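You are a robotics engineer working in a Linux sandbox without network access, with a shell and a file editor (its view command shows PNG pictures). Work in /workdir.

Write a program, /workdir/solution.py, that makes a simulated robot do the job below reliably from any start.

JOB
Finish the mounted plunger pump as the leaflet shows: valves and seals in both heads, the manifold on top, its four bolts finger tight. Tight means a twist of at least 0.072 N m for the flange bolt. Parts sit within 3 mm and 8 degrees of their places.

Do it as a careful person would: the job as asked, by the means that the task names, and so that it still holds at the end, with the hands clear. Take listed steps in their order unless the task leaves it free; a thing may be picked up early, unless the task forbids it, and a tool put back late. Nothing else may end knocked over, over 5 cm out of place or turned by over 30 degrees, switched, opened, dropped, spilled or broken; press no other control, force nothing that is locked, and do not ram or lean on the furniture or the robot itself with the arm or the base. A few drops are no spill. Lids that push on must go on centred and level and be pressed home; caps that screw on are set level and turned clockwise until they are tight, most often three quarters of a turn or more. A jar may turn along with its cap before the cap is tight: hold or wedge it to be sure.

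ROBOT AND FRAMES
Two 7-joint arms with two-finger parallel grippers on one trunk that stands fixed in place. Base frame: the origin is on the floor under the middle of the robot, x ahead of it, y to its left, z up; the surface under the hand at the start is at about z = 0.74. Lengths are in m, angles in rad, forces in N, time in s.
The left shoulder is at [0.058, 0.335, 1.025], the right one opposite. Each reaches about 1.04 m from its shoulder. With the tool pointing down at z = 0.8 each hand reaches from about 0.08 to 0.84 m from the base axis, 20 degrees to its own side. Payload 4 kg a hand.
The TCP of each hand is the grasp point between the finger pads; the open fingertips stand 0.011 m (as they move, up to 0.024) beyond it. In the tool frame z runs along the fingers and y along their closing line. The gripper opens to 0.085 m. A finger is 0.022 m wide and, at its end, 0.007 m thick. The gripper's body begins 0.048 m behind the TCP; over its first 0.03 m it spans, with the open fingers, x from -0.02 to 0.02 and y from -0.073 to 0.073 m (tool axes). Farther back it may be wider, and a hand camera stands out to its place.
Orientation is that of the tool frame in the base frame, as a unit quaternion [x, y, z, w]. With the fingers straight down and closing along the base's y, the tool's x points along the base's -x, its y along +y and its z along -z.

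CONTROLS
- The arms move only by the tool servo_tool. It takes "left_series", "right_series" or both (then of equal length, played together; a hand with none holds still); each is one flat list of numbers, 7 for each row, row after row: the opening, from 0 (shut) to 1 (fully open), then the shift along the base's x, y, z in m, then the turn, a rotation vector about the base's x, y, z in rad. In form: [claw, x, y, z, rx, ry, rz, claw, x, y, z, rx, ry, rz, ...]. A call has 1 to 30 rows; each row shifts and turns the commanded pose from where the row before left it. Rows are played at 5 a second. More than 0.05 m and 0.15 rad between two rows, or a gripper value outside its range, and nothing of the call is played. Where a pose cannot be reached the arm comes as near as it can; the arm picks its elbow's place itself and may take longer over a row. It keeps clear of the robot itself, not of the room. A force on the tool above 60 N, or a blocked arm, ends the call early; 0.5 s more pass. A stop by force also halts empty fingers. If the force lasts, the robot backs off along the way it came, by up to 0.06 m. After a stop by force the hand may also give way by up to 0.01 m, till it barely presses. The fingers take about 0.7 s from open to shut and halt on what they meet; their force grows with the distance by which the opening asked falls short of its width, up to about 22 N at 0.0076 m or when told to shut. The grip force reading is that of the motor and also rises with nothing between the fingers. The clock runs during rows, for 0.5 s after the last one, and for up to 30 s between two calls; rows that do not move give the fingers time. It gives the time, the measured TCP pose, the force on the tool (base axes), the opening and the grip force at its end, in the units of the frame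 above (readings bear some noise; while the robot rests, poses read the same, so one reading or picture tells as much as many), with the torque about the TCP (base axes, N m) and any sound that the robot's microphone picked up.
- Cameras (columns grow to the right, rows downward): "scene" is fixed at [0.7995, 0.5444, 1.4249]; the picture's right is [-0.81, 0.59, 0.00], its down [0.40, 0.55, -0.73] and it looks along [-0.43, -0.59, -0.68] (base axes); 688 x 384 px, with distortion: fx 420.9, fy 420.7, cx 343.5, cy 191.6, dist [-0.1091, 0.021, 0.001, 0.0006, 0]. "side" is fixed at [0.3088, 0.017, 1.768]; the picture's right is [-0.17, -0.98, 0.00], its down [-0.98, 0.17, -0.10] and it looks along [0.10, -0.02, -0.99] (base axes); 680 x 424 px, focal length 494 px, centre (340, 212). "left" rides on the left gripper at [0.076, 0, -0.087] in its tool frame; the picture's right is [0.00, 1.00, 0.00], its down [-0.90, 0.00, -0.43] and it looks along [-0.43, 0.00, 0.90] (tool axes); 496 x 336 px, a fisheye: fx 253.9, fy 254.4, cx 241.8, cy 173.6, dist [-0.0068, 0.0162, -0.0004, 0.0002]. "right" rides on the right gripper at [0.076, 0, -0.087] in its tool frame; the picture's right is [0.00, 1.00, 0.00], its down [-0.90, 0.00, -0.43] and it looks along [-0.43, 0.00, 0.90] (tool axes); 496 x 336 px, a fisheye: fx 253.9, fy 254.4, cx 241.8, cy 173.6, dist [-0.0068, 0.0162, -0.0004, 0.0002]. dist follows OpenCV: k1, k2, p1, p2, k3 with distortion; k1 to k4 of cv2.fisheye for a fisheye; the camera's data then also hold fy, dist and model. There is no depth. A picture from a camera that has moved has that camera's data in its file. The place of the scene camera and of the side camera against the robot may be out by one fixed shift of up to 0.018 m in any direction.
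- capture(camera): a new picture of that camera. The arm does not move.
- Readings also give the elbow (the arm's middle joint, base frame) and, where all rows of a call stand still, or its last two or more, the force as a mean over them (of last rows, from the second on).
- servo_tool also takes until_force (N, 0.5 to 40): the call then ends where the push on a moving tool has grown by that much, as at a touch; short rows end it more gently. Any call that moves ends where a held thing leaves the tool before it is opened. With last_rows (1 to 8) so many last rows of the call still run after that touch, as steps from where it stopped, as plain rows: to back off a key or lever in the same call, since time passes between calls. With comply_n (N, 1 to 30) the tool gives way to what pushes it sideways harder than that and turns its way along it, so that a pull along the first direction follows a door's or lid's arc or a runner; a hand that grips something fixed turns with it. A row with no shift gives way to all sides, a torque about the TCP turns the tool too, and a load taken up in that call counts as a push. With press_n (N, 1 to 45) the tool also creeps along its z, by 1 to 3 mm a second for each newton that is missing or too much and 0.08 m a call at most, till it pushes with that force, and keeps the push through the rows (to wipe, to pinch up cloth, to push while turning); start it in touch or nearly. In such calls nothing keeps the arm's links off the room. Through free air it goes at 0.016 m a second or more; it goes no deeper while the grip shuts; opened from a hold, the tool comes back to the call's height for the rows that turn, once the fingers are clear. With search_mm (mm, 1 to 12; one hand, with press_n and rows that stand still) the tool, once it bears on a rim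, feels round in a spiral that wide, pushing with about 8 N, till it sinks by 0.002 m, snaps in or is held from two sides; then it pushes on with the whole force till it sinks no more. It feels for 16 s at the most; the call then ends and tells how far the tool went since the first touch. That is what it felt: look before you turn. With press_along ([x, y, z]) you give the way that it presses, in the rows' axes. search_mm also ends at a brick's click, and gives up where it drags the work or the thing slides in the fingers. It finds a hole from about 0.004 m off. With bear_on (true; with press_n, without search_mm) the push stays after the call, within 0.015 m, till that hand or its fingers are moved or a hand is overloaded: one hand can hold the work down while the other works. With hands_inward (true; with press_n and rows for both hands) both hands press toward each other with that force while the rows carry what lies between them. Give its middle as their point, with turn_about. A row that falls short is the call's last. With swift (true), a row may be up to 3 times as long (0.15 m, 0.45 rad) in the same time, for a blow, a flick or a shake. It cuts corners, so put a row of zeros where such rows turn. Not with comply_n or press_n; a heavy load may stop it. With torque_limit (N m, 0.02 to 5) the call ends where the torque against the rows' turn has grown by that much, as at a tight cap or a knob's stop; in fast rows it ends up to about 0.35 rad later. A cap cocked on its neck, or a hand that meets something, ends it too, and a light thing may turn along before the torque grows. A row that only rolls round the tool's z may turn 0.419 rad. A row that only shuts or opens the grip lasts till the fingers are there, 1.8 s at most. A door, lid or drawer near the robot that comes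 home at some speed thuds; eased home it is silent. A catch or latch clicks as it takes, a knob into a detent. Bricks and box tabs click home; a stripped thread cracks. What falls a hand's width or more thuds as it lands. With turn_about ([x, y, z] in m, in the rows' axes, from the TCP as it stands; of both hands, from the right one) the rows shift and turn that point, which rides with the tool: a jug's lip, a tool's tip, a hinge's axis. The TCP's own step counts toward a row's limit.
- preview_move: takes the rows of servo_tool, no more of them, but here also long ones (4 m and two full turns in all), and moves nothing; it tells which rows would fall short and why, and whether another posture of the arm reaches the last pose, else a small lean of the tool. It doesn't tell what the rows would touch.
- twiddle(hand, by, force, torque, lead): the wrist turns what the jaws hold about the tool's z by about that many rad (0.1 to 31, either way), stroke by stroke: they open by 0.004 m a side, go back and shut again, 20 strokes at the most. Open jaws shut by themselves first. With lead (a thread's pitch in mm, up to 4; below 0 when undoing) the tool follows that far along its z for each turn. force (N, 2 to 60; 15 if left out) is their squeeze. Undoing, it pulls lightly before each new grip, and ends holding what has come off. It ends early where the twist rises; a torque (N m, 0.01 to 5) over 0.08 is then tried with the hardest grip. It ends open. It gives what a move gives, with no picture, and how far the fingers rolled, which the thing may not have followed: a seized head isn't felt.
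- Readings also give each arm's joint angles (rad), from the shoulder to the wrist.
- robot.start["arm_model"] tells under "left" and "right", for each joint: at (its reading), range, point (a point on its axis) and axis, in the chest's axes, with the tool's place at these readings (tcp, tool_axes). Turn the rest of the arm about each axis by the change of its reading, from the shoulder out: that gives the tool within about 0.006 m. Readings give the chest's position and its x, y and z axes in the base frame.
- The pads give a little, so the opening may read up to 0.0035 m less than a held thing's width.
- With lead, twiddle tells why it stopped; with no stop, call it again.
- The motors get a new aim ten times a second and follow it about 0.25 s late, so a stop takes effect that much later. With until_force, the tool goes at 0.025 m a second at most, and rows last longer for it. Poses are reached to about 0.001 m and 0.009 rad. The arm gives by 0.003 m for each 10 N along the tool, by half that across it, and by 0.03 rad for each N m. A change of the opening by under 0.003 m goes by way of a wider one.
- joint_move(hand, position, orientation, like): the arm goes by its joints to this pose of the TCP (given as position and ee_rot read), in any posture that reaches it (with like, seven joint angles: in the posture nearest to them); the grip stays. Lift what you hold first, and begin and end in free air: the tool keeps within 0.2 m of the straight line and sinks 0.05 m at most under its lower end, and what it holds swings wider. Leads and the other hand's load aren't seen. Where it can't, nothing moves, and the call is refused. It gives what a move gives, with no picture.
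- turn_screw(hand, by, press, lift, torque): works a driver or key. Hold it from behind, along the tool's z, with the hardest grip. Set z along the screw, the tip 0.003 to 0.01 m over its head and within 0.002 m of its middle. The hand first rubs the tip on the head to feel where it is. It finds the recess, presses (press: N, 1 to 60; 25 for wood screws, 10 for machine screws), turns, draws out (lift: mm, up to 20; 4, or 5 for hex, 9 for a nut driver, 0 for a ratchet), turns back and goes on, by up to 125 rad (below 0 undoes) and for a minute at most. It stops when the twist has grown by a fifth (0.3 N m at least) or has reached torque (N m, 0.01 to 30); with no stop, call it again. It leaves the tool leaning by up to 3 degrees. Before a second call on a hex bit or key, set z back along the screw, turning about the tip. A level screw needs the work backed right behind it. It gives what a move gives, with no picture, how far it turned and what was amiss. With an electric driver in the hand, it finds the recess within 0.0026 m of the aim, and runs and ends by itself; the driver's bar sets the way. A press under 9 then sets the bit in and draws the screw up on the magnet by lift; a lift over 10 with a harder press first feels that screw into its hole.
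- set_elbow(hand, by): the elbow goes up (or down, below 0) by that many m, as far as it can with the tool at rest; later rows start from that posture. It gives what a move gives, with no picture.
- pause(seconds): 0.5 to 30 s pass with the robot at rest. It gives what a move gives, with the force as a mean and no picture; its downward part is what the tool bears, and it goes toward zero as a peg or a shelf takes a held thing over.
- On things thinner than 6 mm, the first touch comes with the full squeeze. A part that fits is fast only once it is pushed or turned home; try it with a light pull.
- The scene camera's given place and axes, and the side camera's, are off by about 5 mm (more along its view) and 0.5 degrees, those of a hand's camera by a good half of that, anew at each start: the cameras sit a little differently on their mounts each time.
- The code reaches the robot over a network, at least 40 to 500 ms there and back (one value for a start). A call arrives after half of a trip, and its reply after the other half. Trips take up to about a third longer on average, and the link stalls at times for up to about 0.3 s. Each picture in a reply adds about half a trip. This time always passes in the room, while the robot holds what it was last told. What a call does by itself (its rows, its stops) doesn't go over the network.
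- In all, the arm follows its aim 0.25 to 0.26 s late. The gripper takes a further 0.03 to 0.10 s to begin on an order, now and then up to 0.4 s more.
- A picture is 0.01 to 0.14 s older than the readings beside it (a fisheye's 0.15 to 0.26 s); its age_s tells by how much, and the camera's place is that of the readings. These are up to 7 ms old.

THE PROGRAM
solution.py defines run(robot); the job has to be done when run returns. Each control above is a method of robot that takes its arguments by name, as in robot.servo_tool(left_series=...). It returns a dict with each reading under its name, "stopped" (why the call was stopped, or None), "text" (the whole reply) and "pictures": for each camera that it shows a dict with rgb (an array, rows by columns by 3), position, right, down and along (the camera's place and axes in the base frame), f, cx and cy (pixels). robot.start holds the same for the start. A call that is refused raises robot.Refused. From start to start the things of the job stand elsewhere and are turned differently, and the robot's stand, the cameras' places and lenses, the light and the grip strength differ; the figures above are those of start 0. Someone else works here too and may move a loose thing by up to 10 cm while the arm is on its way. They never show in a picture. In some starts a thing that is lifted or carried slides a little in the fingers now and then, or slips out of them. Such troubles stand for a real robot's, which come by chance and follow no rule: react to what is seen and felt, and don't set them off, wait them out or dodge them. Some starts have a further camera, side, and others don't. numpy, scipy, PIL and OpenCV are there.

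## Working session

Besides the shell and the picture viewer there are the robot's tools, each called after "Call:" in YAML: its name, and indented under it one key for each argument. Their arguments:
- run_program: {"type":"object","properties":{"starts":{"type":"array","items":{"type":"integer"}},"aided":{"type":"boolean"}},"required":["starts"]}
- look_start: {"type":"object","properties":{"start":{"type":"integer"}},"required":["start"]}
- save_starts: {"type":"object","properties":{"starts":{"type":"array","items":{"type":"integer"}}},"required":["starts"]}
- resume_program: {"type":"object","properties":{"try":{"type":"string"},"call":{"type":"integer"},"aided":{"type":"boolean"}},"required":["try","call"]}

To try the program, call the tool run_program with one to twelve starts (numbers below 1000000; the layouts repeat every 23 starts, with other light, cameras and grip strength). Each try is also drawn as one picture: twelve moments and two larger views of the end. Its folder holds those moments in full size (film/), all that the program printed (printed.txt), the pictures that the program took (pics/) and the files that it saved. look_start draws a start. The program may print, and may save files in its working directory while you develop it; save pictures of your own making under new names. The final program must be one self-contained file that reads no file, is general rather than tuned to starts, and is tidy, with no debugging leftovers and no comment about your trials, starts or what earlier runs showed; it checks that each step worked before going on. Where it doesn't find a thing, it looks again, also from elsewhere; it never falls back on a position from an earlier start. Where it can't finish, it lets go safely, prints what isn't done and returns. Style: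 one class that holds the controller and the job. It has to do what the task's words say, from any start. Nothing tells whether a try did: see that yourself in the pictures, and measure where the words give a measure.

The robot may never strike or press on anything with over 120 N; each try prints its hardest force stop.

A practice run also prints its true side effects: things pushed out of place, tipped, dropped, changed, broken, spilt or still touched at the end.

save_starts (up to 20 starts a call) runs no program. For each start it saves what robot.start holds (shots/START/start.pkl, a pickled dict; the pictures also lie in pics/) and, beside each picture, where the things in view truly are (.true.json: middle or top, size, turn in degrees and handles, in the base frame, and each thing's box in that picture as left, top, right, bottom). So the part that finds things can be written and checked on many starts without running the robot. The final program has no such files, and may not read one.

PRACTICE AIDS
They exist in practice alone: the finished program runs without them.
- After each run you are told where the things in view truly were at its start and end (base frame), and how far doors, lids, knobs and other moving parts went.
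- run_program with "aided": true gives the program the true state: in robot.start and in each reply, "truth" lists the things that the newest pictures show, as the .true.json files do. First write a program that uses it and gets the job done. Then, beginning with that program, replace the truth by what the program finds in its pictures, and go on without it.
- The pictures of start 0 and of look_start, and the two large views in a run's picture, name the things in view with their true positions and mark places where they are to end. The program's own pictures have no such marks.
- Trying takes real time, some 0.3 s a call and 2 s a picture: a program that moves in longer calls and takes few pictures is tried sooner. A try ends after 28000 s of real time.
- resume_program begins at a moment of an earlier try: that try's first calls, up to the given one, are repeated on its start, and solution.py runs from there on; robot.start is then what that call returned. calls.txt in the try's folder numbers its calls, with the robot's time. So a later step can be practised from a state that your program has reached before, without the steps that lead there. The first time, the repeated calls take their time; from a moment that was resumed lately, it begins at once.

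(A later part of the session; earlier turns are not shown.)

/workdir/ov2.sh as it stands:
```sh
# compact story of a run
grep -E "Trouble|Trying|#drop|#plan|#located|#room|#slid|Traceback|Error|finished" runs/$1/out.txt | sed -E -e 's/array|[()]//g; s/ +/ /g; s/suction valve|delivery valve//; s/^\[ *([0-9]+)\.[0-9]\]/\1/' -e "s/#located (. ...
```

Call:
run_program:
  starts: [460,465,467,469,470,478]
  aided: true

```text
start 460: the program ran to its end; ended at 373 s after 189 calls; force stops 0; side effects: none; picture: runs/028_start460/film.png
truly, at the start (base frame, m): blue suction valve middle [0.552, 0.252, 0.75], turned 137.0 degrees; white delivery valve middle [0.609, 0.136, 0.75], turned -58.0 degrees; black port seal middle [0.47, 0.291, 0.753], turned -95.0 degrees; blue suction valve middle [0.306, 0.046, 0.75], turned -126.0 degrees; white delivery valve middle [0.354, 0.091, 0.75], turned 103.0 degrees; black port seal middle [0.474, 0.336, 0.753], turned -95.0 degrees; delivery manifold middle [0.335, -0.17, 0.764], turned -95.0 degrees; flange bolt middle [0.527, -0.222, 0.761], turned 31.0 degrees; flange bolt middle [0.634, -0.094, 0.761], turned 6.0 degrees; flange bolt middle [0.655, -0.04, 0.761], turned 166.0 degrees; flange bolt middle [0.49, -0.155, 0.761], turned -121.0 degrees; red valve dish middle [0.433, 0.317, 0.746], turned -95.0 degrees; drilled bolt block middle [0.455, -0.25, 0.754], turned -90.0 degrees; pump leaflet middle [0.81, -0.043, 0.873], turned -91.0 degrees
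truly, at the end (base frame, m): blue suction valve middle [0.525, 0.171, 0.803], turned 138.0 degrees; white delivery valve middle [0.525, -0.071, 0.822], turned -53.0 degrees; black port seal middle [0.526, -0.071, 0.823], turned -108.0 degrees; blue suction valve middle [0.525, -0.071, 0.803], turned -129.0 degrees; white delivery valve middle [0.525, 0.171, 0.823], turned 104.0 degrees; black port seal middle [0.524, 0.172, 0.823], turned -101.0 degrees; delivery manifold middle [0.525, 0.033, 0.845], turned -89.0 degrees; flange bolt middle [0.527, -0.222, 0.761], turned 31.0 degrees; flange bolt middle [0.634, -0.094, 0.761], turned 6.0 degrees; flange bolt middle [0.655, -0.04, 0.761], turned 166.0 degrees; flange bolt middle [0.49, -0.155, 0.761], turned -121.0 degrees; red valve dish middle [0.432, 0.318, 0.746], turned -95.0 degrees; drilled bolt block middle [0.455, -0.25, 0.754], turned -90.0 degrees
[  369.0] Not finished (end of test). Still to fit: flange bolt, flange bolt, flange bolt, flange bolt. Bolts not tight: 4.

start 465: the program ran to its end; ended at 1089 s after 429 calls; force stops 0; side effects: none; picture: runs/028_start465/film.png
truly, at the start (base frame, m): blue suction valve middle [0.408, 0.131, 0.75], turned -76.0 degrees; white delivery valve middle [0.547, 0.23, 0.75], turned -83.0 degrees; black port seal middle [0.485, 0.267, 0.753], turned -90.0 degrees; blue suction valve middle [0.415, 0.165, 0.75], turned 96.0 degrees; white delivery valve middle [0.514, 0.172, 0.75], turned 115.0 degrees; black port seal middle [0.485, 0.313, 0.753], turned -90.0 degrees; delivery manifold middle [0.299, 0.066, 0.764], turned -88.0 degrees; flange bolt middle [0.337, -0.194, 0.761], turned -11.0 degrees; flange bolt middle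 [0.445, -0.154, 0.761], turned 57.0 degrees; flange bolt middle [0.574, -0.197, 0.761], turned -133.0 degrees; flange bolt middle [0.308, -0.423, 0.761], turned -63.0 degrees; red valve dish middle [0.445, 0.29, 0.746], turned -90.0 degrees; pump leaflet middle [0.75, 0.118, 0.873], turned -110.0 degrees; drilled bolt block middle [0.455, -0.3, 0.754], turned -90.0 degrees
truly, at the end (base frame, m): white delivery valve middle [0.525, -0.121, 0.822], turned -85.0 degrees; black port seal middle [0.497, -0.086, 0.75], turned -161.0 degrees; white delivery valve middle [0.525, 0.121, 0.822], turned 113.0 degrees; black port seal middle [0.525, -0.121, 0.823], turned -93.0 degrees; delivery manifold middle [0.299, 0.066, 0.764], turned -88.0 degrees; flange bolt middle [0.337, -0.194, 0.761], turned -11.0 degrees; flange bolt middle [0.445, -0.154, 0.761], turned 57.0 degrees; flange bolt middle [0.574, -0.197, 0.761], turned -133.0 degrees; flange bolt middle [0.308, -0.423, 0.761], turned -63.0 degrees; drilled bolt block middle [0.455, -0.3, 0.754], turned -90.0 degrees; red valve dish middle [0.445, 0.29, 0.746], turned -90.0 degrees
[ 1085.4] Not finished (too many attempts at one step). Still to fit: port seal, manifold, flange bolt, flange bolt, flange bolt, flange bolt. Bolts not tight: 4.

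start 467: the program ran to its end; ended at 700 s after 296 calls; force stops 0; side effects: none; picture: runs/028_start467/film.png
truly, at the start (base frame, m): blue suction valve middle [0.545, 0.404, 0.75], turned -56.0 degrees; white delivery valve middle [0.514, 0.149, 0.75], turned 47.0 degrees; black port seal middle [0.595, 0.269, 0.753], turned -94.0 degrees; blue suction valve middle [0.584, 0.152, 0.75], turned -62.0 degrees; white delivery valve middle [0.521, 0.096, 0.75], turned 133.0 degrees; black port seal middle [0.598, 0.315, 0.753], turned -94.0 degrees; delivery manifold middle [0.393, 0.02, 0.764], turned -91.0 degrees; flange bolt middle [0.524, -0.116, 0.761], turned 42.0 degrees; flange bolt middle [0.471, -0.361, 0.761], turned -110.0 degrees; flange bolt middle [0.472, -0.041, 0.761], turned 123.0 degrees; flange bolt middle [0.522, -0.169, 0.761], turned -132.0 degrees; drilled bolt block middle [0.555, -0.3, 0.754], turned -90.0 degrees; red valve dish middle [0.556, 0.295, 0.746], turned -94.0 degrees; pump leaflet middle [0.771, 0.132, 0.873], turned -87.0 degrees
truly, at the end (base frame, m): blue suction valve middle [0.625, -0.121, 0.803], turned -24.0 degrees; white delivery valve middle [0.625, -0.121, 0.822], turned 47.0 degrees; black port seal middle [0.625, -0.121, 0.823], turned -127.0 degrees; blue suction valve middle [0.625, 0.121, 0.803], turned -51.0 degrees; white delivery valve middle [0.625, 0.121, 0.822], turned 131.0 degrees; black port seal middle [0.571, 0.167, 0.753], turned 110.0 degrees; delivery manifold middle [0.393, 0.02, 0.764], turned -91.0 degrees; flange bolt middle [0.524, -0.116, 0.761], turned 42.0 degrees; flange bolt middle [0.471, -0.361, 0.761], turned -110.0 degrees; flange bolt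 middle [0.472, -0.041, 0.761], turned 123.0 degrees; flange bolt middle [0.522, -0.169, 0.761], turned -132.0 degrees; drilled bolt block middle [0.555, -0.3, 0.754], turned -90.0 degrees; red valve dish middle [0.556, 0.295, 0.746], turned -94.0 degrees
[  696.2] Not finished (too many attempts at one step). Still to fit: port seal, manifold, flange bolt, flange bolt, flange bolt, flange bolt. Bolts not tight: 4.

start 469: the program ran to its end; ended at 395 s after 196 calls; force stops 0; side effects: none; picture: runs/028_start469/film.png
truly, at the start (base frame, m): blue suction valve middle [0.563, 0.335, 0.75], turned 141.0 degrees; white delivery valve middle [0.336, 0.325, 0.75], turned -168.0 degrees; black port seal middle [0.485, 0.317, 0.753], turned -90.0 degrees; blue suction valve middle [0.371, 0.085, 0.75], turned -31.0 degrees; white delivery valve middle [0.396, 0.492, 0.75], turned -109.0 degrees; black port seal middle [0.485, 0.363, 0.753], turned -90.0 degrees; delivery manifold middle [0.288, 0.11, 0.764], turned -91.0 degrees; flange bolt middle [0.408, -0.045, 0.761], turned 49.0 degrees; flange bolt middle [0.552, -0.233, 0.761], turned 37.0 degrees; flange bolt middle [0.356, -0.174, 0.761], turned -62.0 degrees; flange bolt middle [0.527, -0.315, 0.761], turned 110.0 degrees; red valve dish middle [0.445, 0.34, 0.746], turned -90.0 degrees; drilled bolt block middle [0.455, -0.25, 0.754], turned -90.0 degrees
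truly, at the end (base frame, m): blue suction valve middle [0.525, -0.071, 0.803], turned 134.0 degrees; black port seal middle [0.525, -0.072, 0.823], turned -91.0 degrees; blue suction valve middle [0.525, 0.171, 0.803], turned -43.0 degrees; white delivery valve middle [0.525, 0.171, 0.822], turned -117.0 degrees; black port seal middle [0.525, 0.17, 0.823], turned -97.0 degrees; delivery manifold middle [0.525, 0.031, 0.845], turned -90.0 degrees; flange bolt middle [0.408, -0.045, 0.761], turned 49.0 degrees; flange bolt middle [0.552, -0.233, 0.761], turned 37.0 degrees; flange bolt middle [0.356, -0.174, 0.761], turned -62.0 degrees; flange bolt middle [0.527, -0.315, 0.761], turned 110.0 degrees; red valve dish middle [0.445, 0.34, 0.746], turned -90.0 degrees; drilled bolt block middle [0.455, -0.25, 0.754], turned -90.0 degrees
[  390.1] Not finished (end of test). Still to fit: flange bolt, flange bolt, flange bolt, flange bolt. Bolts not tight: 4.

start 470: the program ran to its end; ended at 426 s after 219 calls; force stops 0; side effects: none; picture: runs/028_start470/film.png
truly, at the start (base frame, m): blue suction valve middle [0.319, 0.158, 0.75], turned -133.0 degrees; white delivery valve middle [0.325, 0.011, 0.75], turned -147.0 degrees; black port seal middle [0.55, 0.229, 0.753], turned -68.0 degrees; blue suction valve middle [0.506, 0.201, 0.754], turned -32.0 degrees; white delivery valve middle [0.673, 0.111, 0.75], turned -60.0 degrees; black port seal middle [0.533, 0.272, 0.753], turned -68.0 degrees; delivery manifold middle [0.423, -0.092, 0.764], turned -99.0 degrees; flange bolt middle [0.39, -0.341, 0.761], turned -118.0 degrees; flange bolt middle [0.322, -0.236, 0.761], turned -110.0 degrees; flange bolt middle [0.566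, -0.264, 0.761], turned 19.0 degrees; flange bolt middle [0.43, -0.322, 0.761], turned -164.0 degrees; red valve dish middle [0.505, 0.236, 0.746], turned -68.0 degrees; drilled bolt block middle [0.505, -0.35, 0.754], turned -90.0 degrees
truly, at the end (base frame, m): blue suction valve middle [0.575, -0.171, 0.803], turned -128.0 degrees; white delivery valve middle [0.575, -0.171, 0.822], turned -142.0 degrees; white delivery valve middle [0.575, 0.071, 0.822], turned -60.0 degrees; black port seal middle [0.575, 0.071, 0.823], turned -100.0 degrees; delivery manifold middle [0.575, -0.067, 0.845], turned -90.0 degrees; flange bolt middle [0.39, -0.341, 0.761], turned -118.0 degrees; flange bolt middle [0.322, -0.236, 0.761], turned -110.0 degrees; flange bolt middle [0.566, -0.264, 0.761], turned 19.0 degrees; flange bolt middle [0.43, -0.322, 0.761], turned -164.0 degrees; drilled bolt block middle [0.505, -0.35, 0.754], turned -90.0 degrees; red valve dish middle [0.504, 0.235, 0.746], turned -69.0 degrees
[  421.1] Not finished (end of test). Still to fit: flange bolt, flange bolt, flange bolt, flange bolt. Bolts not tight: 4.

start 478: the program ran to its end; ended at 542 s after 225 calls; force stops 0; side effects: none; picture: runs/028_start478/film.png
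truly, at the start (base frame, m): blue suction valve middle [0.366, 0.229, 0.75], turned -160.0 degrees; white delivery valve middle [0.494, 0.116, 0.75], turned -32.0 degrees; black port seal middle [0.517, 0.222, 0.753], turned -110.0 degrees; blue suction valve middle [0.626, 0.191, 0.75], turned -71.0 degrees; white delivery valve middle [0.758, 0.299, 0.75], turned 157.0 degrees; black port seal middle [0.533, 0.265, 0.753], turned -110.0 degrees; delivery manifold middle [0.408, -0.117, 0.764], turned -87.0 degrees; flange bolt middle [0.656, -0.25, 0.761], turned 31.0 degrees; flange bolt middle [0.529, -0.175, 0.761], turned 77.0 degrees; flange bolt middle [0.488, -0.477, 0.761], turned -123.0 degrees; flange bolt middle [0.619, -0.225, 0.761], turned 151.0 degrees; red valve dish middle [0.488, 0.257, 0.746], turned -110.0 degrees; drilled bolt block middle [0.555, -0.35, 0.754], turned -90.0 degrees; pump leaflet middle [0.857, -0.021, 0.873], turned -78.0 degrees
truly, at the end (base frame, m): blue suction valve middle [0.625, -0.171, 0.803], turned -156.0 degrees; white delivery valve middle [0.625, -0.171, 0.823], turned -24.0 degrees; black port seal middle [0.625, -0.172, 0.824], turned -51.0 degrees; blue suction valve middle [0.625, 0.071, 0.803], turned -68.0 degrees; white delivery valve middle [0.625, 0.071, 0.823], turned 173.0 degrees; black port seal middle [0.625, 0.07, 0.823], turned -116.0 degrees; delivery manifold middle [0.625, -0.069, 0.845], turned -90.0 degrees; flange bolt middle [0.656, -0.25, 0.761], turned 31.0 degrees; flange bolt middle [0.529, -0.175, 0.761], turned 77.0 degrees; flange bolt middle [0.488, -0.477, 0.761], turned -123.0 degrees; flange bolt middle [0.578, -0.329, 0.767], turned 151.0 degrees; drilled bolt block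 middle [0.554, -0.352, 0.754], turned -91.0 degrees; red valve dish middle [0.488, 0.257, 0.746], turned -110.0 degrees
[  536.2] Not finished (end of test). Still to fit: flange bolt, flange bolt, flange bolt, flange bolt. Bolts not tight: 4.
```

```bash
cd /workdir && cat > ov3.sh <<'EOF'
sed -n '/#drop/,$p' runs/$1/out.txt | grep -E "#drop|#touch|#at pick|Trouble|Trying|#seated|#insert|#search|#room|#plan" | head -${2:-40} | sed -E 's/ +/ /g; s/^\[ ?([0-9]+)\.[0-9]\]/\1/; s/#//; s/(\.[0-9]{4})[0-9]+/\1/g; s/it sank and.*/sank/; s/(plan [a-z_]* [0-9.]*).*/\1/' | cut -c1-75 | tr '\n' ';' | sed 's/[0-9]* touch/t/g'; echo
EOF
for s in 460 465 467 469 470 478; do echo "== $s"; sh ov3.sh 028_start$s; done; grep "#parts" runs/028_start465/out.txt | tail -1;  grep "#parts" runs/028_start467/out.txt | tail -1
```

```text
== 460
236 drop bad seal [-0.0001 -0.0035 0. 0. ] [ 1.2 -0.4 8.6 0.3 5.2];t 4.3;258 search [-0.0031 -0.0050 0.0056] ;t -0.4;t -0.0;274 plan seal 1.1;282 at pick [-0.7 0.5 -0.1 -3.1 -3.7] 0.0253;288 drop bad seal [-0.0022 -0.0027 0. 0. ] [ 0.4 -1. 3.2 -3. -1.3];t 4.5;310 search [-0.0023 0.0028 0.0057] ;t -0.0;t -0.1;329 plan manifold 0.3;338 at pick [ 0.3 0.7 -0.1 -3.3 0.3] 0.0148;344 drop bad manifold [-0.0011 -0.0005 0. 0.014 ] [-0.1 0.6 0.1 -2.3 -8.5];t -0.1;t -0.2;369 seated [-0.1 0.4 -0. 9.3];
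== 465
271 drop bad seal [-0.0006 0.0034 0. 0. ] [-2.1 -0.5 7.6 -1. 0.8];t 6.1;294 search [-0.0028 -0.0024 0.0111] ;t 4.5;315 search [0.0023 0.0003 0.0107 ] ;t 6.1;336 search [0.0030 0.0030 0.0107] ;336 Trouble: a port seal is cocked on its valve.;t 4.6;519 search [-0.0010 -0.0029 0.0105 ] ;t 4.6;540 search [0.0032 0.0011 0.0105] ;t 4.8;561 search [0.0031 0.0021 0.0108] ;561 Trouble: a port seal is cocked on its valve.;t 5.1;731 search [-0.0032 0.0007 0.0104] ;t -0.2;t -5.0;751 plan seal 1.08;760 at pick [-1.6 0.1 -0.8 -0.3 -6.1] 0.025;767 insert [-0.2 0.8 0.1 4.2 1.9];t -0.4;t -0.1;t -0.3;t -4.0;792 Trouble: no port seal is to be seen.;t -0.3;t -5.0;938 Trouble: no port seal is to be seen.;t -0.2;t -4.9;1085 Trouble: no port seal is to be seen.;
== 467
262 drop bad seal [-0.0016 -0.0031 0. 0. ] [ 0.5 1.1 5.1 -3.3 3.1];t 3.8;291 search [0.0031 0.0015 0.0058] ;t -0.3;t -0.1;316 plan seal 1.15;325 at pick [ 0.2 0.5 0. -2.1 1.9] 0.0245;330 drop bad seal [-0.0027 -0.0022 0. 0. ] [-0. -0.6 8.2 0.6 0. ];t 6.1;353 search [ 0.0011 -0.0027 0.0107 ] ;t 6.2;374 search [ 0.0011 -0.0031 0.0110] ;t 4.7;395 search [ 0.0019 -0.0035 0.0109 ] ;395 Trouble: a port seal is cocked on its valve.;t 0.1;t -5.0;550 Trouble: no port seal is to be seen.;t -0.2;t -4.9;696 Trouble: no port seal is to be seen.;
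== 469
241 drop bad seal [-0.0029 0.0019 0. 0. ] [ 1.1 0.4 9.6 -3.1 -2.7];t -0.3;t -0.0;260 plan seal 1.1;268 at pick [-0.6 -0.8 -0.6 0.4 -1.2] 0.0245;274 drop bad seal [-0.0017 -0.003 0. 0. ] [-0.4 -0. 2.9 -0. 1.4];t 5.6;296 search [ 0.0019 -0.0019 0.0107] ;t 4.7;317 search [-0.0030 0.0038 0.0055 ] ;t -0.1;t -0.2;337 plan manifold 0.26;346 at pick [ 0.2 0.5 0.6 -2.9 -4.3] 0.0149;352 drop bad manifold [ 0.0003 -0.0011 0. 0.014 ] [ 1. -0.5 4.2 -3.1 -5.6];t 3.9;t -0.1;372 seated [ 0.1 -1.1 1. 2.6];t -0.4;t -0.2;390 seated [-0.1 -0.7 -0.5 2.8];
== 470
251 drop bad seal [-0.0033 -0.0012 0. 0. ] [ 0.1 -1.1 1.7 -0.6 -1. ];t 3.4;274 search [0.0023 0.0003 0.0057] ;t -0.2;t -0.3;294 plan seal 1.11;302 at pick [ 0.3 -0.4 0.7 1. -9.1] 0.0254;307 drop bad seal [-0.003 0.0018 0. 0. ] [ 2.3 -1.2 5.4 2.1 -0.3];t -0.2;t -0.3;332 plan manifold 3.96;342 at pick [-0.7 0.2 -0.4 1.8 1.7] 0.0149;347 drop bad manifold [-0.0012 -0.0001 0. 0.014 ] [-1. 1.2 4.9 -3.2 4.3];t 0.5;t 5.1;368 seated [-1.1 0.6 2. 11.2];t 0.3;t 5.2;388 seated [-0.6 0.5 2.3 11.4];388 Trying again: the manifold sits badly.;388 plan manifold 0.14;395 at pick [ 0.4 -0.4 -0. -0.6 -0. ] 0.0148;399 insert [0.5 0. 1.1 2.3 8.5];t -0.3;t -0.0;421 seated [-0.2 0.5 -0.3 6.2];
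== 478
323 drop bad seal [0.0032 0.0015 0. 0. ] [-0. 0.3 3.9 -6.5 -2.9];t 5.7;352 search [-0.0046 -0.0022 0.0056] ;t -0.9;t 0.1;373 plan seal 1.09;382 at pick [-1. -0.2 -0.1 4.7 3.6] 0.0249;387 drop bad seal [-0.002 0.0029 0. 0. ] [-0. -1.5 8.9 -2.1 -4. ];t 5.2;410 search [0.0034 0.0023 0.0094] ;t 3.7;431 search [ 0.0061 -0.0007 0.0058] ;t -0.2;t -0.0;456 plan bolt 0.06;470 at pick [ 0.2 -0.6 -1.6 5. -1.4] 0.0129;476 drop bad bolt [-0.0003 -0.0012 0. 0.014 ] [-1. -2.3 -0.2 -5.5 4.2];483 plan manifold 0.12;491 at pick [-0. 1.4 -1. -0.4 1.7] 0.0148;498 insert [ 1.5 0.8 4.8 -1.5 -5.7];508 search [-1.1 -2.1 -0.1 -0.1 1.4] ): sank;t -0.3;t -0.2;536 seated [-0.1 -1.9 -0.1 0.4];
[ 1047.1] #parts bolt [ 0.338 -0.195] 0.74 bolt [ 0.308 -0.423] 0.72 bolt [ 0.574 -0.198] 0.70 bolt [ 0.444 -0.154] 0.65
[  656.9] #parts bolt [ 0.471 -0.361] 0.70 bolt [ 0.472 -0.041] 0.69 bolt [ 0.524 -0.116] 0.67 bolt [ 0.522 -0.169] 0.67
```

```bash
cd /workdir && cp vis.py parts.py geo.py job.py v5/ && (cat core.py; echo "DROP=('seal','bolt');WHICH=(5,7,8,9,10)"; cat drop2.py hook.py) > solution.py
```

```text
(no output)
```

Call:
run_program:
  starts: [483,487,488,492,493,496,499,502]
  aided: true

```text
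start 483: the program ran to its end; ended at 1318 s after 582 calls; force stops 0; side effects: none; picture: runs/029_start483/film.png
truly, at the start (base frame, m): blue suction valve middle [0.552, 0.252, 0.75], turned 137.0 degrees; white delivery valve middle [0.609, 0.136, 0.75], turned -58.0 degrees; black port seal middle [0.47, 0.291, 0.753], turned -95.0 degrees; blue suction valve middle [0.306, 0.046, 0.75], turned -126.0 degrees; white delivery valve middle [0.354, 0.091, 0.75], turned 103.0 degrees; black port seal middle [0.474, 0.336, 0.753], turned -95.0 degrees; delivery manifold middle [0.335, -0.17, 0.764], turned -95.0 degrees; flange bolt middle [0.527, -0.222, 0.761], turned 31.0 degrees; flange bolt middle [0.634, -0.094, 0.761], turned 6.0 degrees; flange bolt middle [0.655, -0.04, 0.761], turned 166.0 degrees; flange bolt middle [0.49, -0.155, 0.761], turned -121.0 degrees; drilled bolt block middle [0.455, -0.25, 0.754], turned -90.0 degrees; red valve dish middle [0.433, 0.317, 0.746], turned -95.0 degrees; pump leaflet middle [0.81, -0.043, 0.873], turned -91.0 degrees
truly, at the end (base frame, m): blue suction valve middle [0.525, 0.171, 0.803], turned 133.0 degrees; white delivery valve middle [0.525, -0.071, 0.822], turned 10.0 degrees; black port seal middle [0.525, -0.071, 0.823], turned -74.0 degrees; blue suction valve middle [0.525, -0.071, 0.803], turned -129.0 degrees; white delivery valve middle [0.525, 0.171, 0.822], turned 112.0 degrees; black port seal middle [0.524, 0.171, 0.823], turned -111.0 degrees; delivery manifold middle [0.525, 0.033, 0.845], turned -90.0 degrees; flange bolt middle [0.552, 0.171, 0.841], turned -47.0 degrees; flange bolt middle [0.552, -0.071, 0.841], turned 10.0 degrees; flange bolt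 middle [0.498, 0.171, 0.841], turned 0.0 degrees; flange bolt middle [0.498, -0.071, 0.841], turned -121.0 degrees; red valve dish middle [0.432, 0.317, 0.746], turned -95.0 degrees; drilled bolt block middle [0.455, -0.251, 0.754], turned -91.0 degrees
[ 1311.5] Not finished (end of test). Still to fit: nothing. Bolts not tight: 4.

start 487: the program ran to its end; ended at 1321 s after 577 calls; force stops 0; side effects: none; picture: runs/029_start487/film.png
truly, at the start (base frame, m): blue suction valve middle [0.448, 0.048, 0.75], turned 103.0 degrees; white delivery valve middle [0.476, -0.012, 0.75], turned 33.0 degrees; black port seal middle [0.463, 0.178, 0.753], turned -104.0 degrees; blue suction valve middle [0.54, 0.063, 0.75], turned 115.0 degrees; white delivery valve middle [0.492, 0.046, 0.75], turned -138.0 degrees; black port seal middle [0.474, 0.222, 0.753], turned -104.0 degrees; delivery manifold middle [0.366, -0.093, 0.764], turned -92.0 degrees; flange bolt middle [0.434, -0.26, 0.761], turned -22.0 degrees; flange bolt middle [0.669, -0.239, 0.761], turned 27.0 degrees; flange bolt middle [0.438, -0.125, 0.761], turned 51.0 degrees; flange bolt middle [0.633, -0.256, 0.761], turned -70.0 degrees; drilled bolt block middle [0.505, -0.4, 0.754], turned -90.0 degrees; red valve dish middle [0.43, 0.21, 0.746], turned -104.0 degrees
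truly, at the end (base frame, m): blue suction valve middle [0.575, -0.221, 0.803], turned 98.0 degrees; white delivery valve middle [0.575, 0.021, 0.822], turned 29.0 degrees; black port seal middle [0.575, -0.221, 0.823], turned -104.0 degrees; blue suction valve middle [0.575, 0.021, 0.803], turned 123.0 degrees; white delivery valve middle [0.575, -0.221, 0.822], turned -139.0 degrees; black port seal middle [0.574, 0.021, 0.823], turned -107.0 degrees; delivery manifold middle [0.575, -0.118, 0.845], turned -90.0 degrees; flange bolt middle [0.548, -0.221, 0.841], turned -140.0 degrees; flange bolt middle [0.602, 0.021, 0.841], turned -80.0 degrees; flange bolt middle [0.548, 0.021, 0.841], turned -120.0 degrees; drilled bolt block middle [0.505, -0.403, 0.754], turned -91.0 degrees; red valve dish middle [0.429, 0.21, 0.746], turned -104.0 degrees
[ 1315.1] Not finished (end of test). Still to fit: nothing. Bolts not tight: 4.

start 488: the program ran to its end; ended at 1403 s after 598 calls; force stops 0; side effects: none; picture: runs/029_start488/film.png
truly, at the start (base frame, m): blue suction valve middle [0.408, 0.131, 0.75], turned -76.0 degrees; white delivery valve middle [0.548, 0.23, 0.75], turned -83.0 degrees; black port seal middle [0.485, 0.267, 0.753], turned -90.0 degrees; blue suction valve middle [0.415, 0.165, 0.75], turned 96.0 degrees; white delivery valve middle [0.514, 0.172, 0.75], turned 115.0 degrees; black port seal middle [0.485, 0.313, 0.753], turned -90.0 degrees; delivery manifold middle [0.299, 0.066, 0.764], turned -88.0 degrees; flange bolt middle [0.337, -0.194, 0.761], turned -11.0 degrees; flange bolt middle [0.445, -0.154, 0.761], turned 57.0 degrees; flange bolt middle [0.574, -0.198, 0.761], turned -133.0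 degrees; flange bolt middle [0.308, -0.423, 0.761], turned -63.0 degrees; red valve dish middle [0.445, 0.29, 0.746], turned -90.0 degrees; drilled bolt block middle [0.455, -0.3, 0.754], turned -90.0 degrees; pump leaflet middle [0.75, 0.118, 0.873], turned -110.0 degrees
truly, at the end (base frame, m): blue suction valve middle [0.525, -0.121, 0.803], turned -80.0 degrees; white delivery valve middle [0.525, -0.121, 0.822], turned -82.0 degrees; black port seal middle [0.525, -0.121, 0.823], turned -95.0 degrees; blue suction valve middle [0.525, 0.121, 0.803], turned 92.0 degrees; white delivery valve middle [0.525, 0.121, 0.822], turned 126.0 degrees; black port seal middle [0.525, 0.121, 0.823], turned -85.0 degrees; delivery manifold middle [0.525, -0.017, 0.845], turned -90.0 degrees; flange bolt middle [0.552, -0.121, 0.841], turned -10.0 degrees; flange bolt middle [0.498, -0.121, 0.841], turned 44.0 degrees; flange bolt middle [0.552, 0.121, 0.841], turned -160.0 degrees; flange bolt middle [0.498, 0.121, 0.841], turned -10.0 degrees; drilled bolt block middle [0.448, -0.32, 0.754], turned -104.0 degrees; red valve dish middle [0.445, 0.29, 0.746], turned -90.0 degrees
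[ 1397.0] Not finished (end of test). Still to fit: nothing. Bolts not tight: 4.

start 492: the program ran to its end; ended at 1682 s after 672 calls; force stops 0; side effects: none; picture: runs/029_start492/film.png
truly, at the start (base frame, m): blue suction valve middle [0.563, 0.335, 0.75], turned 141.0 degrees; white delivery valve middle [0.336, 0.325, 0.75], turned -168.0 degrees; black port seal middle [0.485, 0.317, 0.753], turned -90.0 degrees; blue suction valve middle [0.371, 0.085, 0.75], turned -31.0 degrees; white delivery valve middle [0.396, 0.492, 0.75], turned -109.0 degrees; black port seal middle [0.485, 0.363, 0.753], turned -90.0 degrees; delivery manifold middle [0.288, 0.11, 0.764], turned -91.0 degrees; flange bolt middle [0.408, -0.045, 0.761], turned 49.0 degrees; flange bolt middle [0.552, -0.233, 0.761], turned 37.0 degrees; flange bolt middle [0.356, -0.174, 0.761], turned -62.0 degrees; flange bolt middle [0.527, -0.315, 0.761], turned 110.0 degrees; red valve dish middle [0.445, 0.34, 0.746], turned -90.0 degrees; drilled bolt block middle [0.455, -0.25, 0.754], turned -90.0 degrees; pump leaflet middle [0.763, 0.127, 0.873], turned -106.0 degrees
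truly, at the end (base frame, m): blue suction valve middle [0.525, -0.071, 0.803], turned 148.0 degrees; white delivery valve middle [0.525, -0.071, 0.822], turned -168.0 degrees; black port seal middle [0.525, 0.171, 0.823], turned -164.0 degrees; blue suction valve middle [0.525, 0.171, 0.803], turned -33.0 degrees; black port seal middle [0.525, -0.071, 0.823], turned -85.0 degrees; delivery manifold middle [0.524, 0.033, 0.845], turned -90.0 degrees; flange bolt middle [0.483, 0.06, 0.831], turned -47.0 degrees; flange bolt middle [0.498, -0.071, 0.841], turned 40.0 degrees; flange bolt middle [0.552, 0.171, 0.841], turned 2.0 degrees; flange bolt middle [0.552, -0.071, 0.841], turned 109.0 degrees; red valve dish middle [0.445, 0.34, 0.746], turned -90.0 degrees; drilled bolt block middle [0.455, -0.251, 0.754], turned -90.0 degrees
[ 1677.7] Not finished (too many). Still to fit: flange bolt. Bolts not tight: 4.

start 493: the program ran to its end; ended at 1105 s after 498 calls; force stops 0; side effects: none; picture: runs/029_start493/film.png
truly, at the start (base frame, m): blue suction valve middle [0.319, 0.158, 0.75], turned -133.0 degrees; white delivery valve middle [0.325, 0.011, 0.75], turned -147.0 degrees; black port seal middle [0.55, 0.229, 0.753], turned -68.0 degrees; blue suction valve middle [0.506, 0.201, 0.754], turned -32.0 degrees; white delivery valve middle [0.673, 0.111, 0.75], turned -60.0 degrees; black port seal middle [0.533, 0.272, 0.753], turned -68.0 degrees; delivery manifold middle [0.423, -0.092, 0.764], turned -99.0 degrees; flange bolt middle [0.39, -0.341, 0.761], turned -118.0 degrees; flange bolt middle [0.322, -0.236, 0.761], turned -110.0 degrees; flange bolt middle [0.566, -0.263, 0.761], turned 19.0 degrees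; flange bolt middle [0.43, -0.322, 0.761], turned -164.0 degrees; red valve dish middle [0.504, 0.236, 0.746], turned -68.0 degrees; drilled bolt block middle [0.505, -0.35, 0.754], turned -90.0 degrees
truly, at the end (base frame, m): blue suction valve middle [0.575, -0.171, 0.803], turned -138.0 degrees; white delivery valve middle [0.575, -0.171, 0.822], turned -148.0 degrees; black port seal middle [0.575, -0.171, 0.823], turned -69.0 degrees; blue suction valve middle [0.575, 0.071, 0.803], turned -30.0 degrees; white delivery valve middle [0.575, 0.071, 0.822], turned -60.0 degrees; black port seal middle [0.575, 0.072, 0.823], turned -74.0 degrees; delivery manifold middle [0.576, -0.067, 0.845], turned -90.0 degrees; flange bolt middle [0.602, -0.171, 0.841], turned -120.0 degrees; flange bolt middle [0.548, -0.171, 0.841], turned -140.0 degrees; flange bolt middle [0.602, 0.071, 0.841], turned -1.0 degrees; flange bolt middle [0.548, 0.071, 0.841], turned -50.0 degrees; drilled bolt block middle [0.504, -0.349, 0.754], turned -90.0 degrees; red valve dish middle [0.504, 0.236, 0.746], turned -68.0 degrees
[ 1099.2] Not finished (end of test). Still to fit: nothing. Bolts not tight: 4.

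start 496: the program ran to its end; ended at 546 s after 239 calls; force stops 0; side effects: none; picture: runs/029_start496/film.png
truly, at the start (base frame, m): blue suction valve middle [0.412, 0.119, 0.75], turned 78.0 degrees; white delivery valve middle [0.519, 0.14, 0.75], turned -177.0 degrees; black port seal middle [0.478, 0.243, 0.753], turned -88.0 degrees; blue suction valve middle [0.46, 0.12, 0.75], turned -100.0 degrees; white delivery valve middle [0.646, 0.2, 0.75], turned 123.0 degrees; black port seal middle [0.477, 0.289, 0.753], turned -88.0 degrees; delivery manifold middle [0.318, -0.038, 0.764], turned 85.0 degrees; flange bolt middle [0.553, -0.305, 0.761], turned 3.0 degrees; flange bolt middle [0.349, -0.269, 0.761], turned -106.0 degrees; flange bolt middle [0.426, -0.161, 0.761], turned -85.0 degrees; flange bolt middle [0.589, -0.405, 0.761], turned -14.0 degrees; red valve dish middle [0.438, 0.264, 0.746], turned -88.0 degrees; drilled bolt block middle [0.455, -0.35, 0.754], turned -90.0 degrees; pump leaflet middle [0.738, -0.103, 0.873], turned -73.0 degrees
truly, at the end (base frame, m): blue suction valve middle [0.525, -0.171, 0.803], turned 95.0 degrees; white delivery valve middle [0.525, -0.171, 0.822], turned -160.0 degrees; black port seal middle [0.521, 0.071, 0.823], turned -60.0 degrees; blue suction valve middle [0.525, 0.071, 0.803], turned -121.0 degrees; white delivery valve middle [0.548, 0.139, 0.749], turned -87.0 degrees; black port seal middle [0.525, -0.171, 0.823], turned -78.0 degrees; delivery manifold middle [0.318, -0.038, 0.764], turned 85.0 degrees; flange bolt middle [0.553, -0.305, 0.761], turned 3.0 degrees; flange bolt middle [0.349, -0.269, 0.761], turned -106.0 degrees; flange bolt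 middle [0.426, -0.161, 0.761], turned -85.0 degrees; flange bolt middle [0.589, -0.405, 0.761], turned -14.0 degrees; drilled bolt block middle [0.455, -0.35, 0.754], turned -90.0 degrees; red valve dish middle [0.436, 0.263, 0.746], turned -89.0 degrees
[  540.9] Not finished (too many). Still to fit: port seal, manifold, flange bolt, flange bolt, flange bolt, flange bolt. Bolts not tight: 4.

start 499: the program ran to its end; ended at 1470 s after 604 calls; force stops 0; side effects: none; picture: runs/029_start499/film.png
truly, at the start (base frame, m): blue suction valve middle [0.424, 0.309, 0.754], turned -78.0 degrees; white delivery valve middle [0.293, 0.391, 0.75], turned -49.0 degrees; black port seal middle [0.508, 0.328, 0.753], turned -95.0 degrees; blue suction valve middle [0.41, 0.156, 0.75], turned 124.0 degrees; white delivery valve middle [0.275, 0.323, 0.75], turned 80.0 degrees; black port seal middle [0.512, 0.374, 0.753], turned -95.0 degrees; delivery manifold middle [0.313, 0.054, 0.764], turned -84.0 degrees; flange bolt middle [0.585, -0.324, 0.761], turned -177.0 degrees; flange bolt middle [0.618, -0.063, 0.761], turned -36.0 degrees; flange bolt middle [0.477, -0.099, 0.761], turned -130.0 degrees; flange bolt middle [0.412, -0.049, 0.761], turned -118.0 degrees; red valve dish middle [0.471, 0.354, 0.746], turned -95.0 degrees; drilled bolt block middle [0.455, -0.25, 0.754], turned -90.0 degrees
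truly, at the end (base frame, m): blue suction valve middle [0.525, 0.171, 0.803], turned -74.0 degrees; white delivery valve middle [0.525, -0.071, 0.822], turned -34.0 degrees; black port seal middle [0.524, 0.171, 0.823], turned -89.0 degrees; blue suction valve middle [0.525, -0.071, 0.803], turned 125.0 degrees; white delivery valve middle [0.525, 0.171, 0.822], turned 90.0 degrees; black port seal middle [0.525, -0.071, 0.823], turned -86.0 degrees; delivery manifold middle [0.525, 0.032, 0.845], turned -90.0 degrees; flange bolt middle [0.561, -0.057, 0.745], turned 78.0 degrees; flange bolt middle [0.552, -0.071, 0.841], turned -30.0 degrees; flange bolt middle [0.498, -0.071, 0.841], turned -141.0 degrees; flange bolt middle [0.448, -0.034, 0.761], turned 102.0 degrees; red valve dish middle [0.471, 0.354, 0.746], turned -95.0 degrees; drilled bolt block middle [0.453, -0.247, 0.754], turned -93.0 degrees
[ 1453.8] Not finished (too many). Still to fit: flange bolt, flange bolt. Bolts not tight: 4.

start 502: the program ran to its end; ended at 1544 s after 671 calls; force stops 0; side effects: none; picture: runs/029_start502/film.png
truly, at the start (base frame, m): blue suction valve middle [0.312, 0.271, 0.75], turned -122.0 degrees; white delivery valve middle [0.571, 0.438, 0.75], turned -59.0 degrees; black port seal middle [0.506, 0.237, 0.753], turned -96.0 degrees; blue suction valve middle [0.646, 0.224, 0.75], turned -158.0 degrees; white delivery valve middle [0.343, 0.344, 0.75], turned -50.0 degrees; black port seal middle [0.511, 0.283, 0.753], turned -96.0 degrees; delivery manifold middle [0.403, -0.243, 0.764], turned -89.0 degrees; flange bolt middle [0.532, -0.427, 0.761], turned 66.0 degrees; flange bolt middle [0.578, -0.172, 0.761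], turned 130.0 degrees; flange bolt middle [0.63, -0.21, 0.761], turned 72.0 degrees; flange bolt middle [0.624, -0.154, 0.761], turned -49.0 degrees; drilled bolt block middle [0.505, -0.3, 0.754], turned -90.0 degrees; pump leaflet middle [0.781, -0.096, 0.873], turned -91.0 degrees; red valve dish middle [0.469, 0.264, 0.746], turned -96.0 degrees
truly, at the end (base frame, m): blue suction valve middle [0.575, 0.121, 0.803], turned -116.0 degrees; white delivery valve middle [0.575, -0.121, 0.822], turned -59.0 degrees; black port seal middle [0.575, -0.121, 0.823], turned -96.0 degrees; blue suction valve middle [0.575, -0.121, 0.803], turned -162.0 degrees; white delivery valve middle [0.575, 0.121, 0.822], turned -40.0 degrees; black port seal middle [0.575, 0.12, 0.823], turned -99.0 degrees; delivery manifold middle [0.575, -0.018, 0.845], turned -90.0 degrees; flange bolt middle [0.602, 0.121, 0.841], turned -179.0 degrees; flange bolt middle [0.602, -0.121, 0.841], turned 130.0 degrees; flange bolt middle [0.52, -0.098, 0.75], turned -62.0 degrees; flange bolt middle [0.548, -0.121, 0.841], turned -40.0 degrees; drilled bolt block middle [0.503, -0.3, 0.754], turned -90.0 degrees; red valve dish middle [0.468, 0.263, 0.746], turned -96.0 degrees
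[ 1539.8] Not finished (too many). Still to fit: flange bolt. Bolts not tight: 4.
```

```bash
cd /workdir; for s in 483 487 488 492 493 499 502; do echo "== $s"; sed -n '/#drop/,$p' runs/029_start$s/out.txt | grep -E "#drop|#plan|Trouble|#room" | grep -v "injected" | sed -E 's/ +/ /g; s/^\[ ?([0-9]+)\.[0-9]\]/\1/; s/#drop ([a-z]*).*/DROP \1/; s/#plan ([a-z_]*) ([0-9.]*) .*(left|right) (t[^ ]*).*/\1 \2 \4/; s/flange //' | cut -c1-60 | tr '\n' ';'; echo; done; echo; grep -B14 -A6 -m1 "left its seat" runs/029_start496/out.txt | cut -c1-160
```

```text
== 483
292 DROP seal;347 seal 3.56 t0.000;393 manifold 0.12 t0.000;453 bolt 0.07 t0.000;470 DROP bolt;538 bolt 0.14 t0.000;568 bolt 0.13 t0.000;587 DROP bolt;652 bolt 1.43 t-0.262;707 fallen_bolt 1.69 t0.000;750 fallen_bolt 4.92 t0.663;788 bolt 0.78 t-0.140;810 DROP bolt;1000 fallen_bolt 2.93 t0.000;1037 fallen_bolt 1.01 t0.000;1075 fallen_bolt 5.06 t-0.908;1105 bolt 0.1 t0.000;1122 DROP bolt;1206 fallen_bolt 1.14 t0.000;1246 fallen_bolt 5.07 t-0.908;1281 bolt 0.12 t0.000;
== 487
286 DROP seal;342 seal 1.85 t0.000;400 manifold 0.12 t0.000;445 bolt 0.08 t0.000;461 DROP bolt;509 bolt 0.11 t0.000;543 bolt 0.72 t0.000;561 DROP bolt;625 #room 23.3 23.3 [] False;660 fallen_bolt 14.38 t-0.524;716 fallen_bolt 1.13 t0.000;763 fallen_bolt 5.06 t-0.908;809 bolt 0.07 t0.000;842 bolt 4.14 t0.262;863 DROP bolt;946 fallen_bolt 5.54 t0.663;979 bolt 0.06 t0.000;1028 fallen_bolt 1.29 t0.000;1078 fallen_bolt 5.07 t-0.908;1129 bolt 0.07 t0.000;1144 DROP bolt;1220 fallen_bolt 0.99 t0.000;1262 fallen_bolt 5.06 t-0.908;1290 bolt 0.07 t0.000;
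== 488
298 DROP seal;360 seal 1.55 t0.000;402 manifold 0.26 t0.000;448 bolt 0.11 t0.000;468 DROP bolt;531 bolt 0.1 t0.000;565 bolt 0.33 t0.000;587 DROP bolt;767 bolt 0.29 t0.000;785 DROP bolt;856 bolt 0.24 t0.000;902 fallen_bolt 1.68 t0.000;942 fallen_bolt 5.06 t-0.908;1008 Trouble: the bolt does not go in.;1105 fallen_bolt 1.47 t0.000;1148 fallen_bolt 4.93 t0.663;1187 bolt 0.08 t0.000;1208 DROP bolt;1290 fallen_bolt 1.05 t0.000;1339 fallen_bolt 5.06 t-0.908;1370 bolt 0.07 t0.000;
== 492
313 DROP seal;373 seal 1.56 t0.000;424 manifold 0.11 t0.000;477 bolt 0.11 t0.000;498 DROP bolt;679 bolt 0.12 t0.000;699 DROP bolt;768 bolt 0.08 t0.000;806 bolt 1.81 t0.000;824 DROP bolt;1018 Trouble: the fallen bolt cannot be reached.;1216 fallen_bolt 1.04 t0.000;1269 fallen_bolt 4.87 t0.663;1300 bolt 0.77 t-0.140;1337 Trouble: no bolt is to be seen.;1509 Trouble: no bolt is to be seen.;1677 Trouble: no bolt is to be seen.;
== 493
305 DROP seal;368 seal 6.13 t0.000;411 #room 4.1 1.2 [] True;446 manifold 1.18 t0.000;471 manifold 0.28 t0.000;521 bolt 0.11 t0.000;539 DROP bolt;587 bolt 0.11 t0.000;624 bolt 0.09 t0.000;642 DROP bolt;706 bolt 0.08 t0.000;740 bolt 1.39 t-0.262;759 DROP bolt;822 bolt 1.72 t-0.262;874 fallen_bolt 6.18 t-0.908;904 bolt 0.08 t0.000;922 DROP bolt;1000 fallen_bolt 1.05 t0.000;1039 fallen_bolt 5.06 t-0.908;1071 bolt 0.07 t0.000;
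== 499
287 DROP seal;340 seal 1.08 t0.000;378 manifold 0.27 t0.000;432 bolt 0.11 t0.000;450 DROP bolt;621 bolt 0.21 t0.000;681 bolt 2.44 t0.000;701 DROP bolt;867 bolt 3.68 t0.384;925 fallen_bolt 5.11 t-0.908;989 Trouble: the bolt does not go in.;1172 fallen_bolt 1.02 t0.000;1212 fallen_bolt 5.06 t-0.908;1245 bolt 0.07 t0.000;1263 DROP bolt;1432 #room inf inf [] False;1453 Trouble: the fallen bolt cannot be reached.;
== 502
294 DROP seal;351 seal 2.85 t0.000;362 Trouble: the port seal is not between the fingers.;419 #room 8.5 8.5 [] False;419 seal 8.46 t0.000;470 bolt 1.08 t0.000;497 manifold 0.11 t0.000;548 bolt 0.11 t0.000;565 DROP bolt;626 bolt 0.11 t0.000;659 bolt 0.81 t0.000;686 DROP bolt;858 bolt 3.14 t-0.384;923 fallen_bolt 1.87 t0.000;962 fallen_bolt 4.89 t0.663;1001 bolt 0.86 t-0.140;1020 DROP bolt;1186 bolt 0.82 t-0.140;1221 Trouble: no bolt is to be seen.;1379 Trouble: no bolt is to be seen.;1539 Trouble: no bolt is to be seen.;

[  426.0] #insert [-1.7  2.4 13.4  3.6  6.3]
[  437.8] #search [-1.5 -0.7  8.7  1.8  8.9] : it sank and bears again, or is held from two sides; the comm
[  437.8] Trouble: the port seal does not go in.
[  477.5] # block [ 0.4533 -0.3507  0.768   0.    ] 0.85
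[  477.5] # dish [0.4383 0.2643 0.753  0.    ] 0.75
[  477.5] #manifold [ 0.3153 -0.0567  0.764  -0.1047] 0.57
[  477.5] #parts seal [0.478 0.235] 0.65 bolt [ 0.551 -0.305] 0.72 bolt [ 0.587 -0.405] 0.70 bolt [ 0.425 -0.161] 0.68 bolt [ 0.347 -0.27 ] 0.67
[  477.5] #parts seal [0.478 0.235] 0.65 bolt [ 0.551 -0.305] 0.72 bolt [ 0.587 -0.405] 0.70 bolt [ 0.425 -0.161] 0.68 bolt [ 0.347 -0.27 ] 0.67
[  502.7] #located seal (array([0.4777, 0.2351, 0.7559, 0.    ]), array([-0.3,  0.1, -0.1]), 'seal')
[  502.7] #plan seal 1.38 [0.478 0.235 0.75  2.443 0.   ] left t0.000 t1.571 o0.000 d0.005 w0.025 s0.000 o0.039 c0.000
[  512.2] #at pick [-2.2  1.3  0.6  2.1 -4.4] 0.0251
[  517.2] #insert [-1.3 -0.4  3.   4.1 -0. ]
[  534.5] #search [ -5.1   1.6   2.7 -40.1 -13.4] 
[  540.9] #touch -3.5
[  540.9] Trouble: a white delivery valve has left its seat.
[  540.9] Not finished (too many). Still to fit: port seal, manifold, flange bolt, flange bolt, flange bolt, flange bolt. Bolts not tight: 4.
```

```bash
cd /workdir && sed -n '/#drop/,/does not go in/p' runs/029_start496/out.txt | grep -v "#parts\|# \|#manif" | cut -c1-170; python3 lv.py 029_start496 360 445 seal | cut -c1-250
```

```text
[  322.9] #drop seal 7 14 [-0.011  0.158  0.105  2.618  0.006]
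[  322.9] Trouble: injected drop.
[  382.3] #located seal (array([ 0.4786,  0.2358,  0.755 , -0.    ]), array([ 0.6,  0.9, -1. ]), 'seal')
[  382.3] #plan seal 1.39 [0.479 0.236 0.75  2.269 0.   ] left t0.000 t1.571 o0.000 d0.005 w0.025 s0.000 o0.039 c0.000
[  392.1] #at pick [ 0.9  1.8  1.  -1.   0.8] 0.025
[  396.8] #insert [-0.8 -1.1 12.8 -5.3 -1.8]
[  401.5] #search [ 1.1 -0.9  5.2 -0.8  1.5] : it sank and bears again, or is held from two sides; the comm
[  405.2] #insert [ 0.5 -0.   9.4 -0.9 -7. ]
[  422.5] #search [ -6.4  -0.1  12.   -5.1 -27.2] 
[  426.0] #insert [-1.7  2.4 13.4  3.6  6.3]
[  437.8] #search [-1.5 -0.7  8.7  1.8  8.9] : it sank and bears again, or is held from two sides; the comm
[  437.8] Trouble: the port seal does not go in.
175 380.2 move<glide<travel<look<loc l n13 [420.2 295.9 825.3] [134.8   0.2] w34.0 g0 F[ 0.3 -0.1  0.4] T[-2.  0. -2.]  || black [479 236 752] y-93 t30
176 380.2 capture<look<locate<prepar l || black [479 236 752] y-93 t30
177 382.3 move<glide<travel<look<loc l n5 [427.2 210.1 808.5] [134.8  -0.1] w34.0 g0 F[ 0.2 -0.1  0.7] T[-1. -4.  2.]  || black [479 236 752] y-93 t30
178 382.3 capture<look<locate<prepar l || black [479 236 752] y-93 t30
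179 385.6 move<glide<hover<pick<carr l n3 [426.9 210.2 809.8] [135.3  -0.3] w34.0 g0 F[ 0.5 -0.1 -0.1] T[ 0.  1. -3.]  || black [479 236 752] y-93 t30
180 387.1 move<glide<travel<hover<pi l n4 [478.5 236.  800.8] [129.9   0. ] w39.6 g0 F[-0.5 -0.3  0.3] T[-1.  0.  1.]  || black [479 236 752] y-93 t30
181 387.1 capture<pick<carry<fetch<f l || black [479 236 752] y-93 t30
182 390.8 move<feel<pick<carry<fetch l n12 [479.1 237.4 750. ] [129.9   0. ] w39.6 g0 F[-0.5 -0.2  0.2] T[ 5. -3. -1.]  || black [479 236 752] y-93 t30
183 392.1 still<set_opening<pick<car l n1 [479.4 237.5 750.5] [129.9   0. ] w25.0 g41 F[ 0.  -0.1 -0.1] T[ 1. -1. -1.]  || black [480 237 753] y-86 t29
184 395.2 move<glide<travel<lower<_d l n11 [522.2  69.8 842.4] [129.8   0.1] w25.0 g42 F[ 0.8 -0.3 -0.2] T[-3.  1. -2.]  || black [522  70 845] y-86 t29
185 396.8 move<feel<lower<_dropping< l n6 [523.   69.8 834.8] [129.7  -0.1] w25.0 g42 F[ 0.4 -1.2  2.5] T[-5. -2. -1.] in row 4 (left hand): the force on the tool changed by || black [523  69 837] y-86 t29
186 401.5 still<search<insert<carry< l n3 [524.9  70.  827.2] [129.9   0.1] w25.0 g42 F[0.5 1.1 1.3] T[ 0. -1.  0.] in row 3 (left hand): it sank and bears again, or is h || black [525  70 830] y-85 t29
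187 403.6 move<glide<travel<lower<_d l n6 [524.4  71.5 842.8] [129.9   0.3] w25.0 g42 F[-0.1 -0.8 -0.1] T[-1.  2. -1.]  || black [525  71 845] y-86 t29
188 405.2 move<feel<lower<_dropping< l n6 [524.3  70.9 831.4] [129.9  -0.4] w25.0 g42 F[-0.2 -1.   1.3] T[-5.  3.  2.] in row 5 (left hand): the force on the tool changed by || black [524  71 834] y-86 t28
189 422.5 still<search<insert<carry< l n3 [517.5  70.8 834. ] [129.7  -1.6] w25.0 g42 F[ 3.6 -5.4  4.6] T[-14. -12.  -4.]  || black [518  71 837] y-85 t28
190 424.6 move<glide<travel<lower<_d l n6 [521.3  75.6 840.7] [130.2   0.9] w25.0 g42 F[-0.7 -1.2  0. ] T[ 1. -3. -3.]  || black [521  75 843] y-86 t29
191 426.0 move<feel<lower<_dropping< l n5 [522.1  73.3 835.4] [130.2   0.4] w25.0 g42 F[-0.2 -0.8  0.4] T[1. 0. 3.] in row 3 (left hand): the force on the tool changed by || black [522  73 838] y-85 t29
192 437.8 still<search<insert<carry< l n3 [522.4  70.3 830.7] [130.1   0.5] w25.0 g42 F[-0.6 -0.3 -0.7] T[-2.  0.  0.] in row 3 (left hand): it sank and bears again, or is h || black [522  70 833] y-85 t29
193 440.7 move<glide<travel<lower<_d l n10 [475.5 237.9 803.2] [139.8   0.1] w25.0 g42 F[ 0.3 -0.4 -0.9] T[0. 0. 1.]  |heard: thud || black [476 238 806] y-75 t27
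194 443.8 move<feel<lower<_dropping< l n12 [478.6 235.9 750.8] [140.3  -0.2] w25.0 g42 F[-0.3 -0.7 -0.1] T[0. 1. 2.]  || black [479 236 753] y-74 t27
195 444.9 still<set_opening<put_down l n1 [479.5 236.1 751. ] [140.3  -0.2] w31.8 g0 F[-0.2  0.4 -0.9] T[1. 1. 0.]  || black [479 236 752] y-72 t30
```

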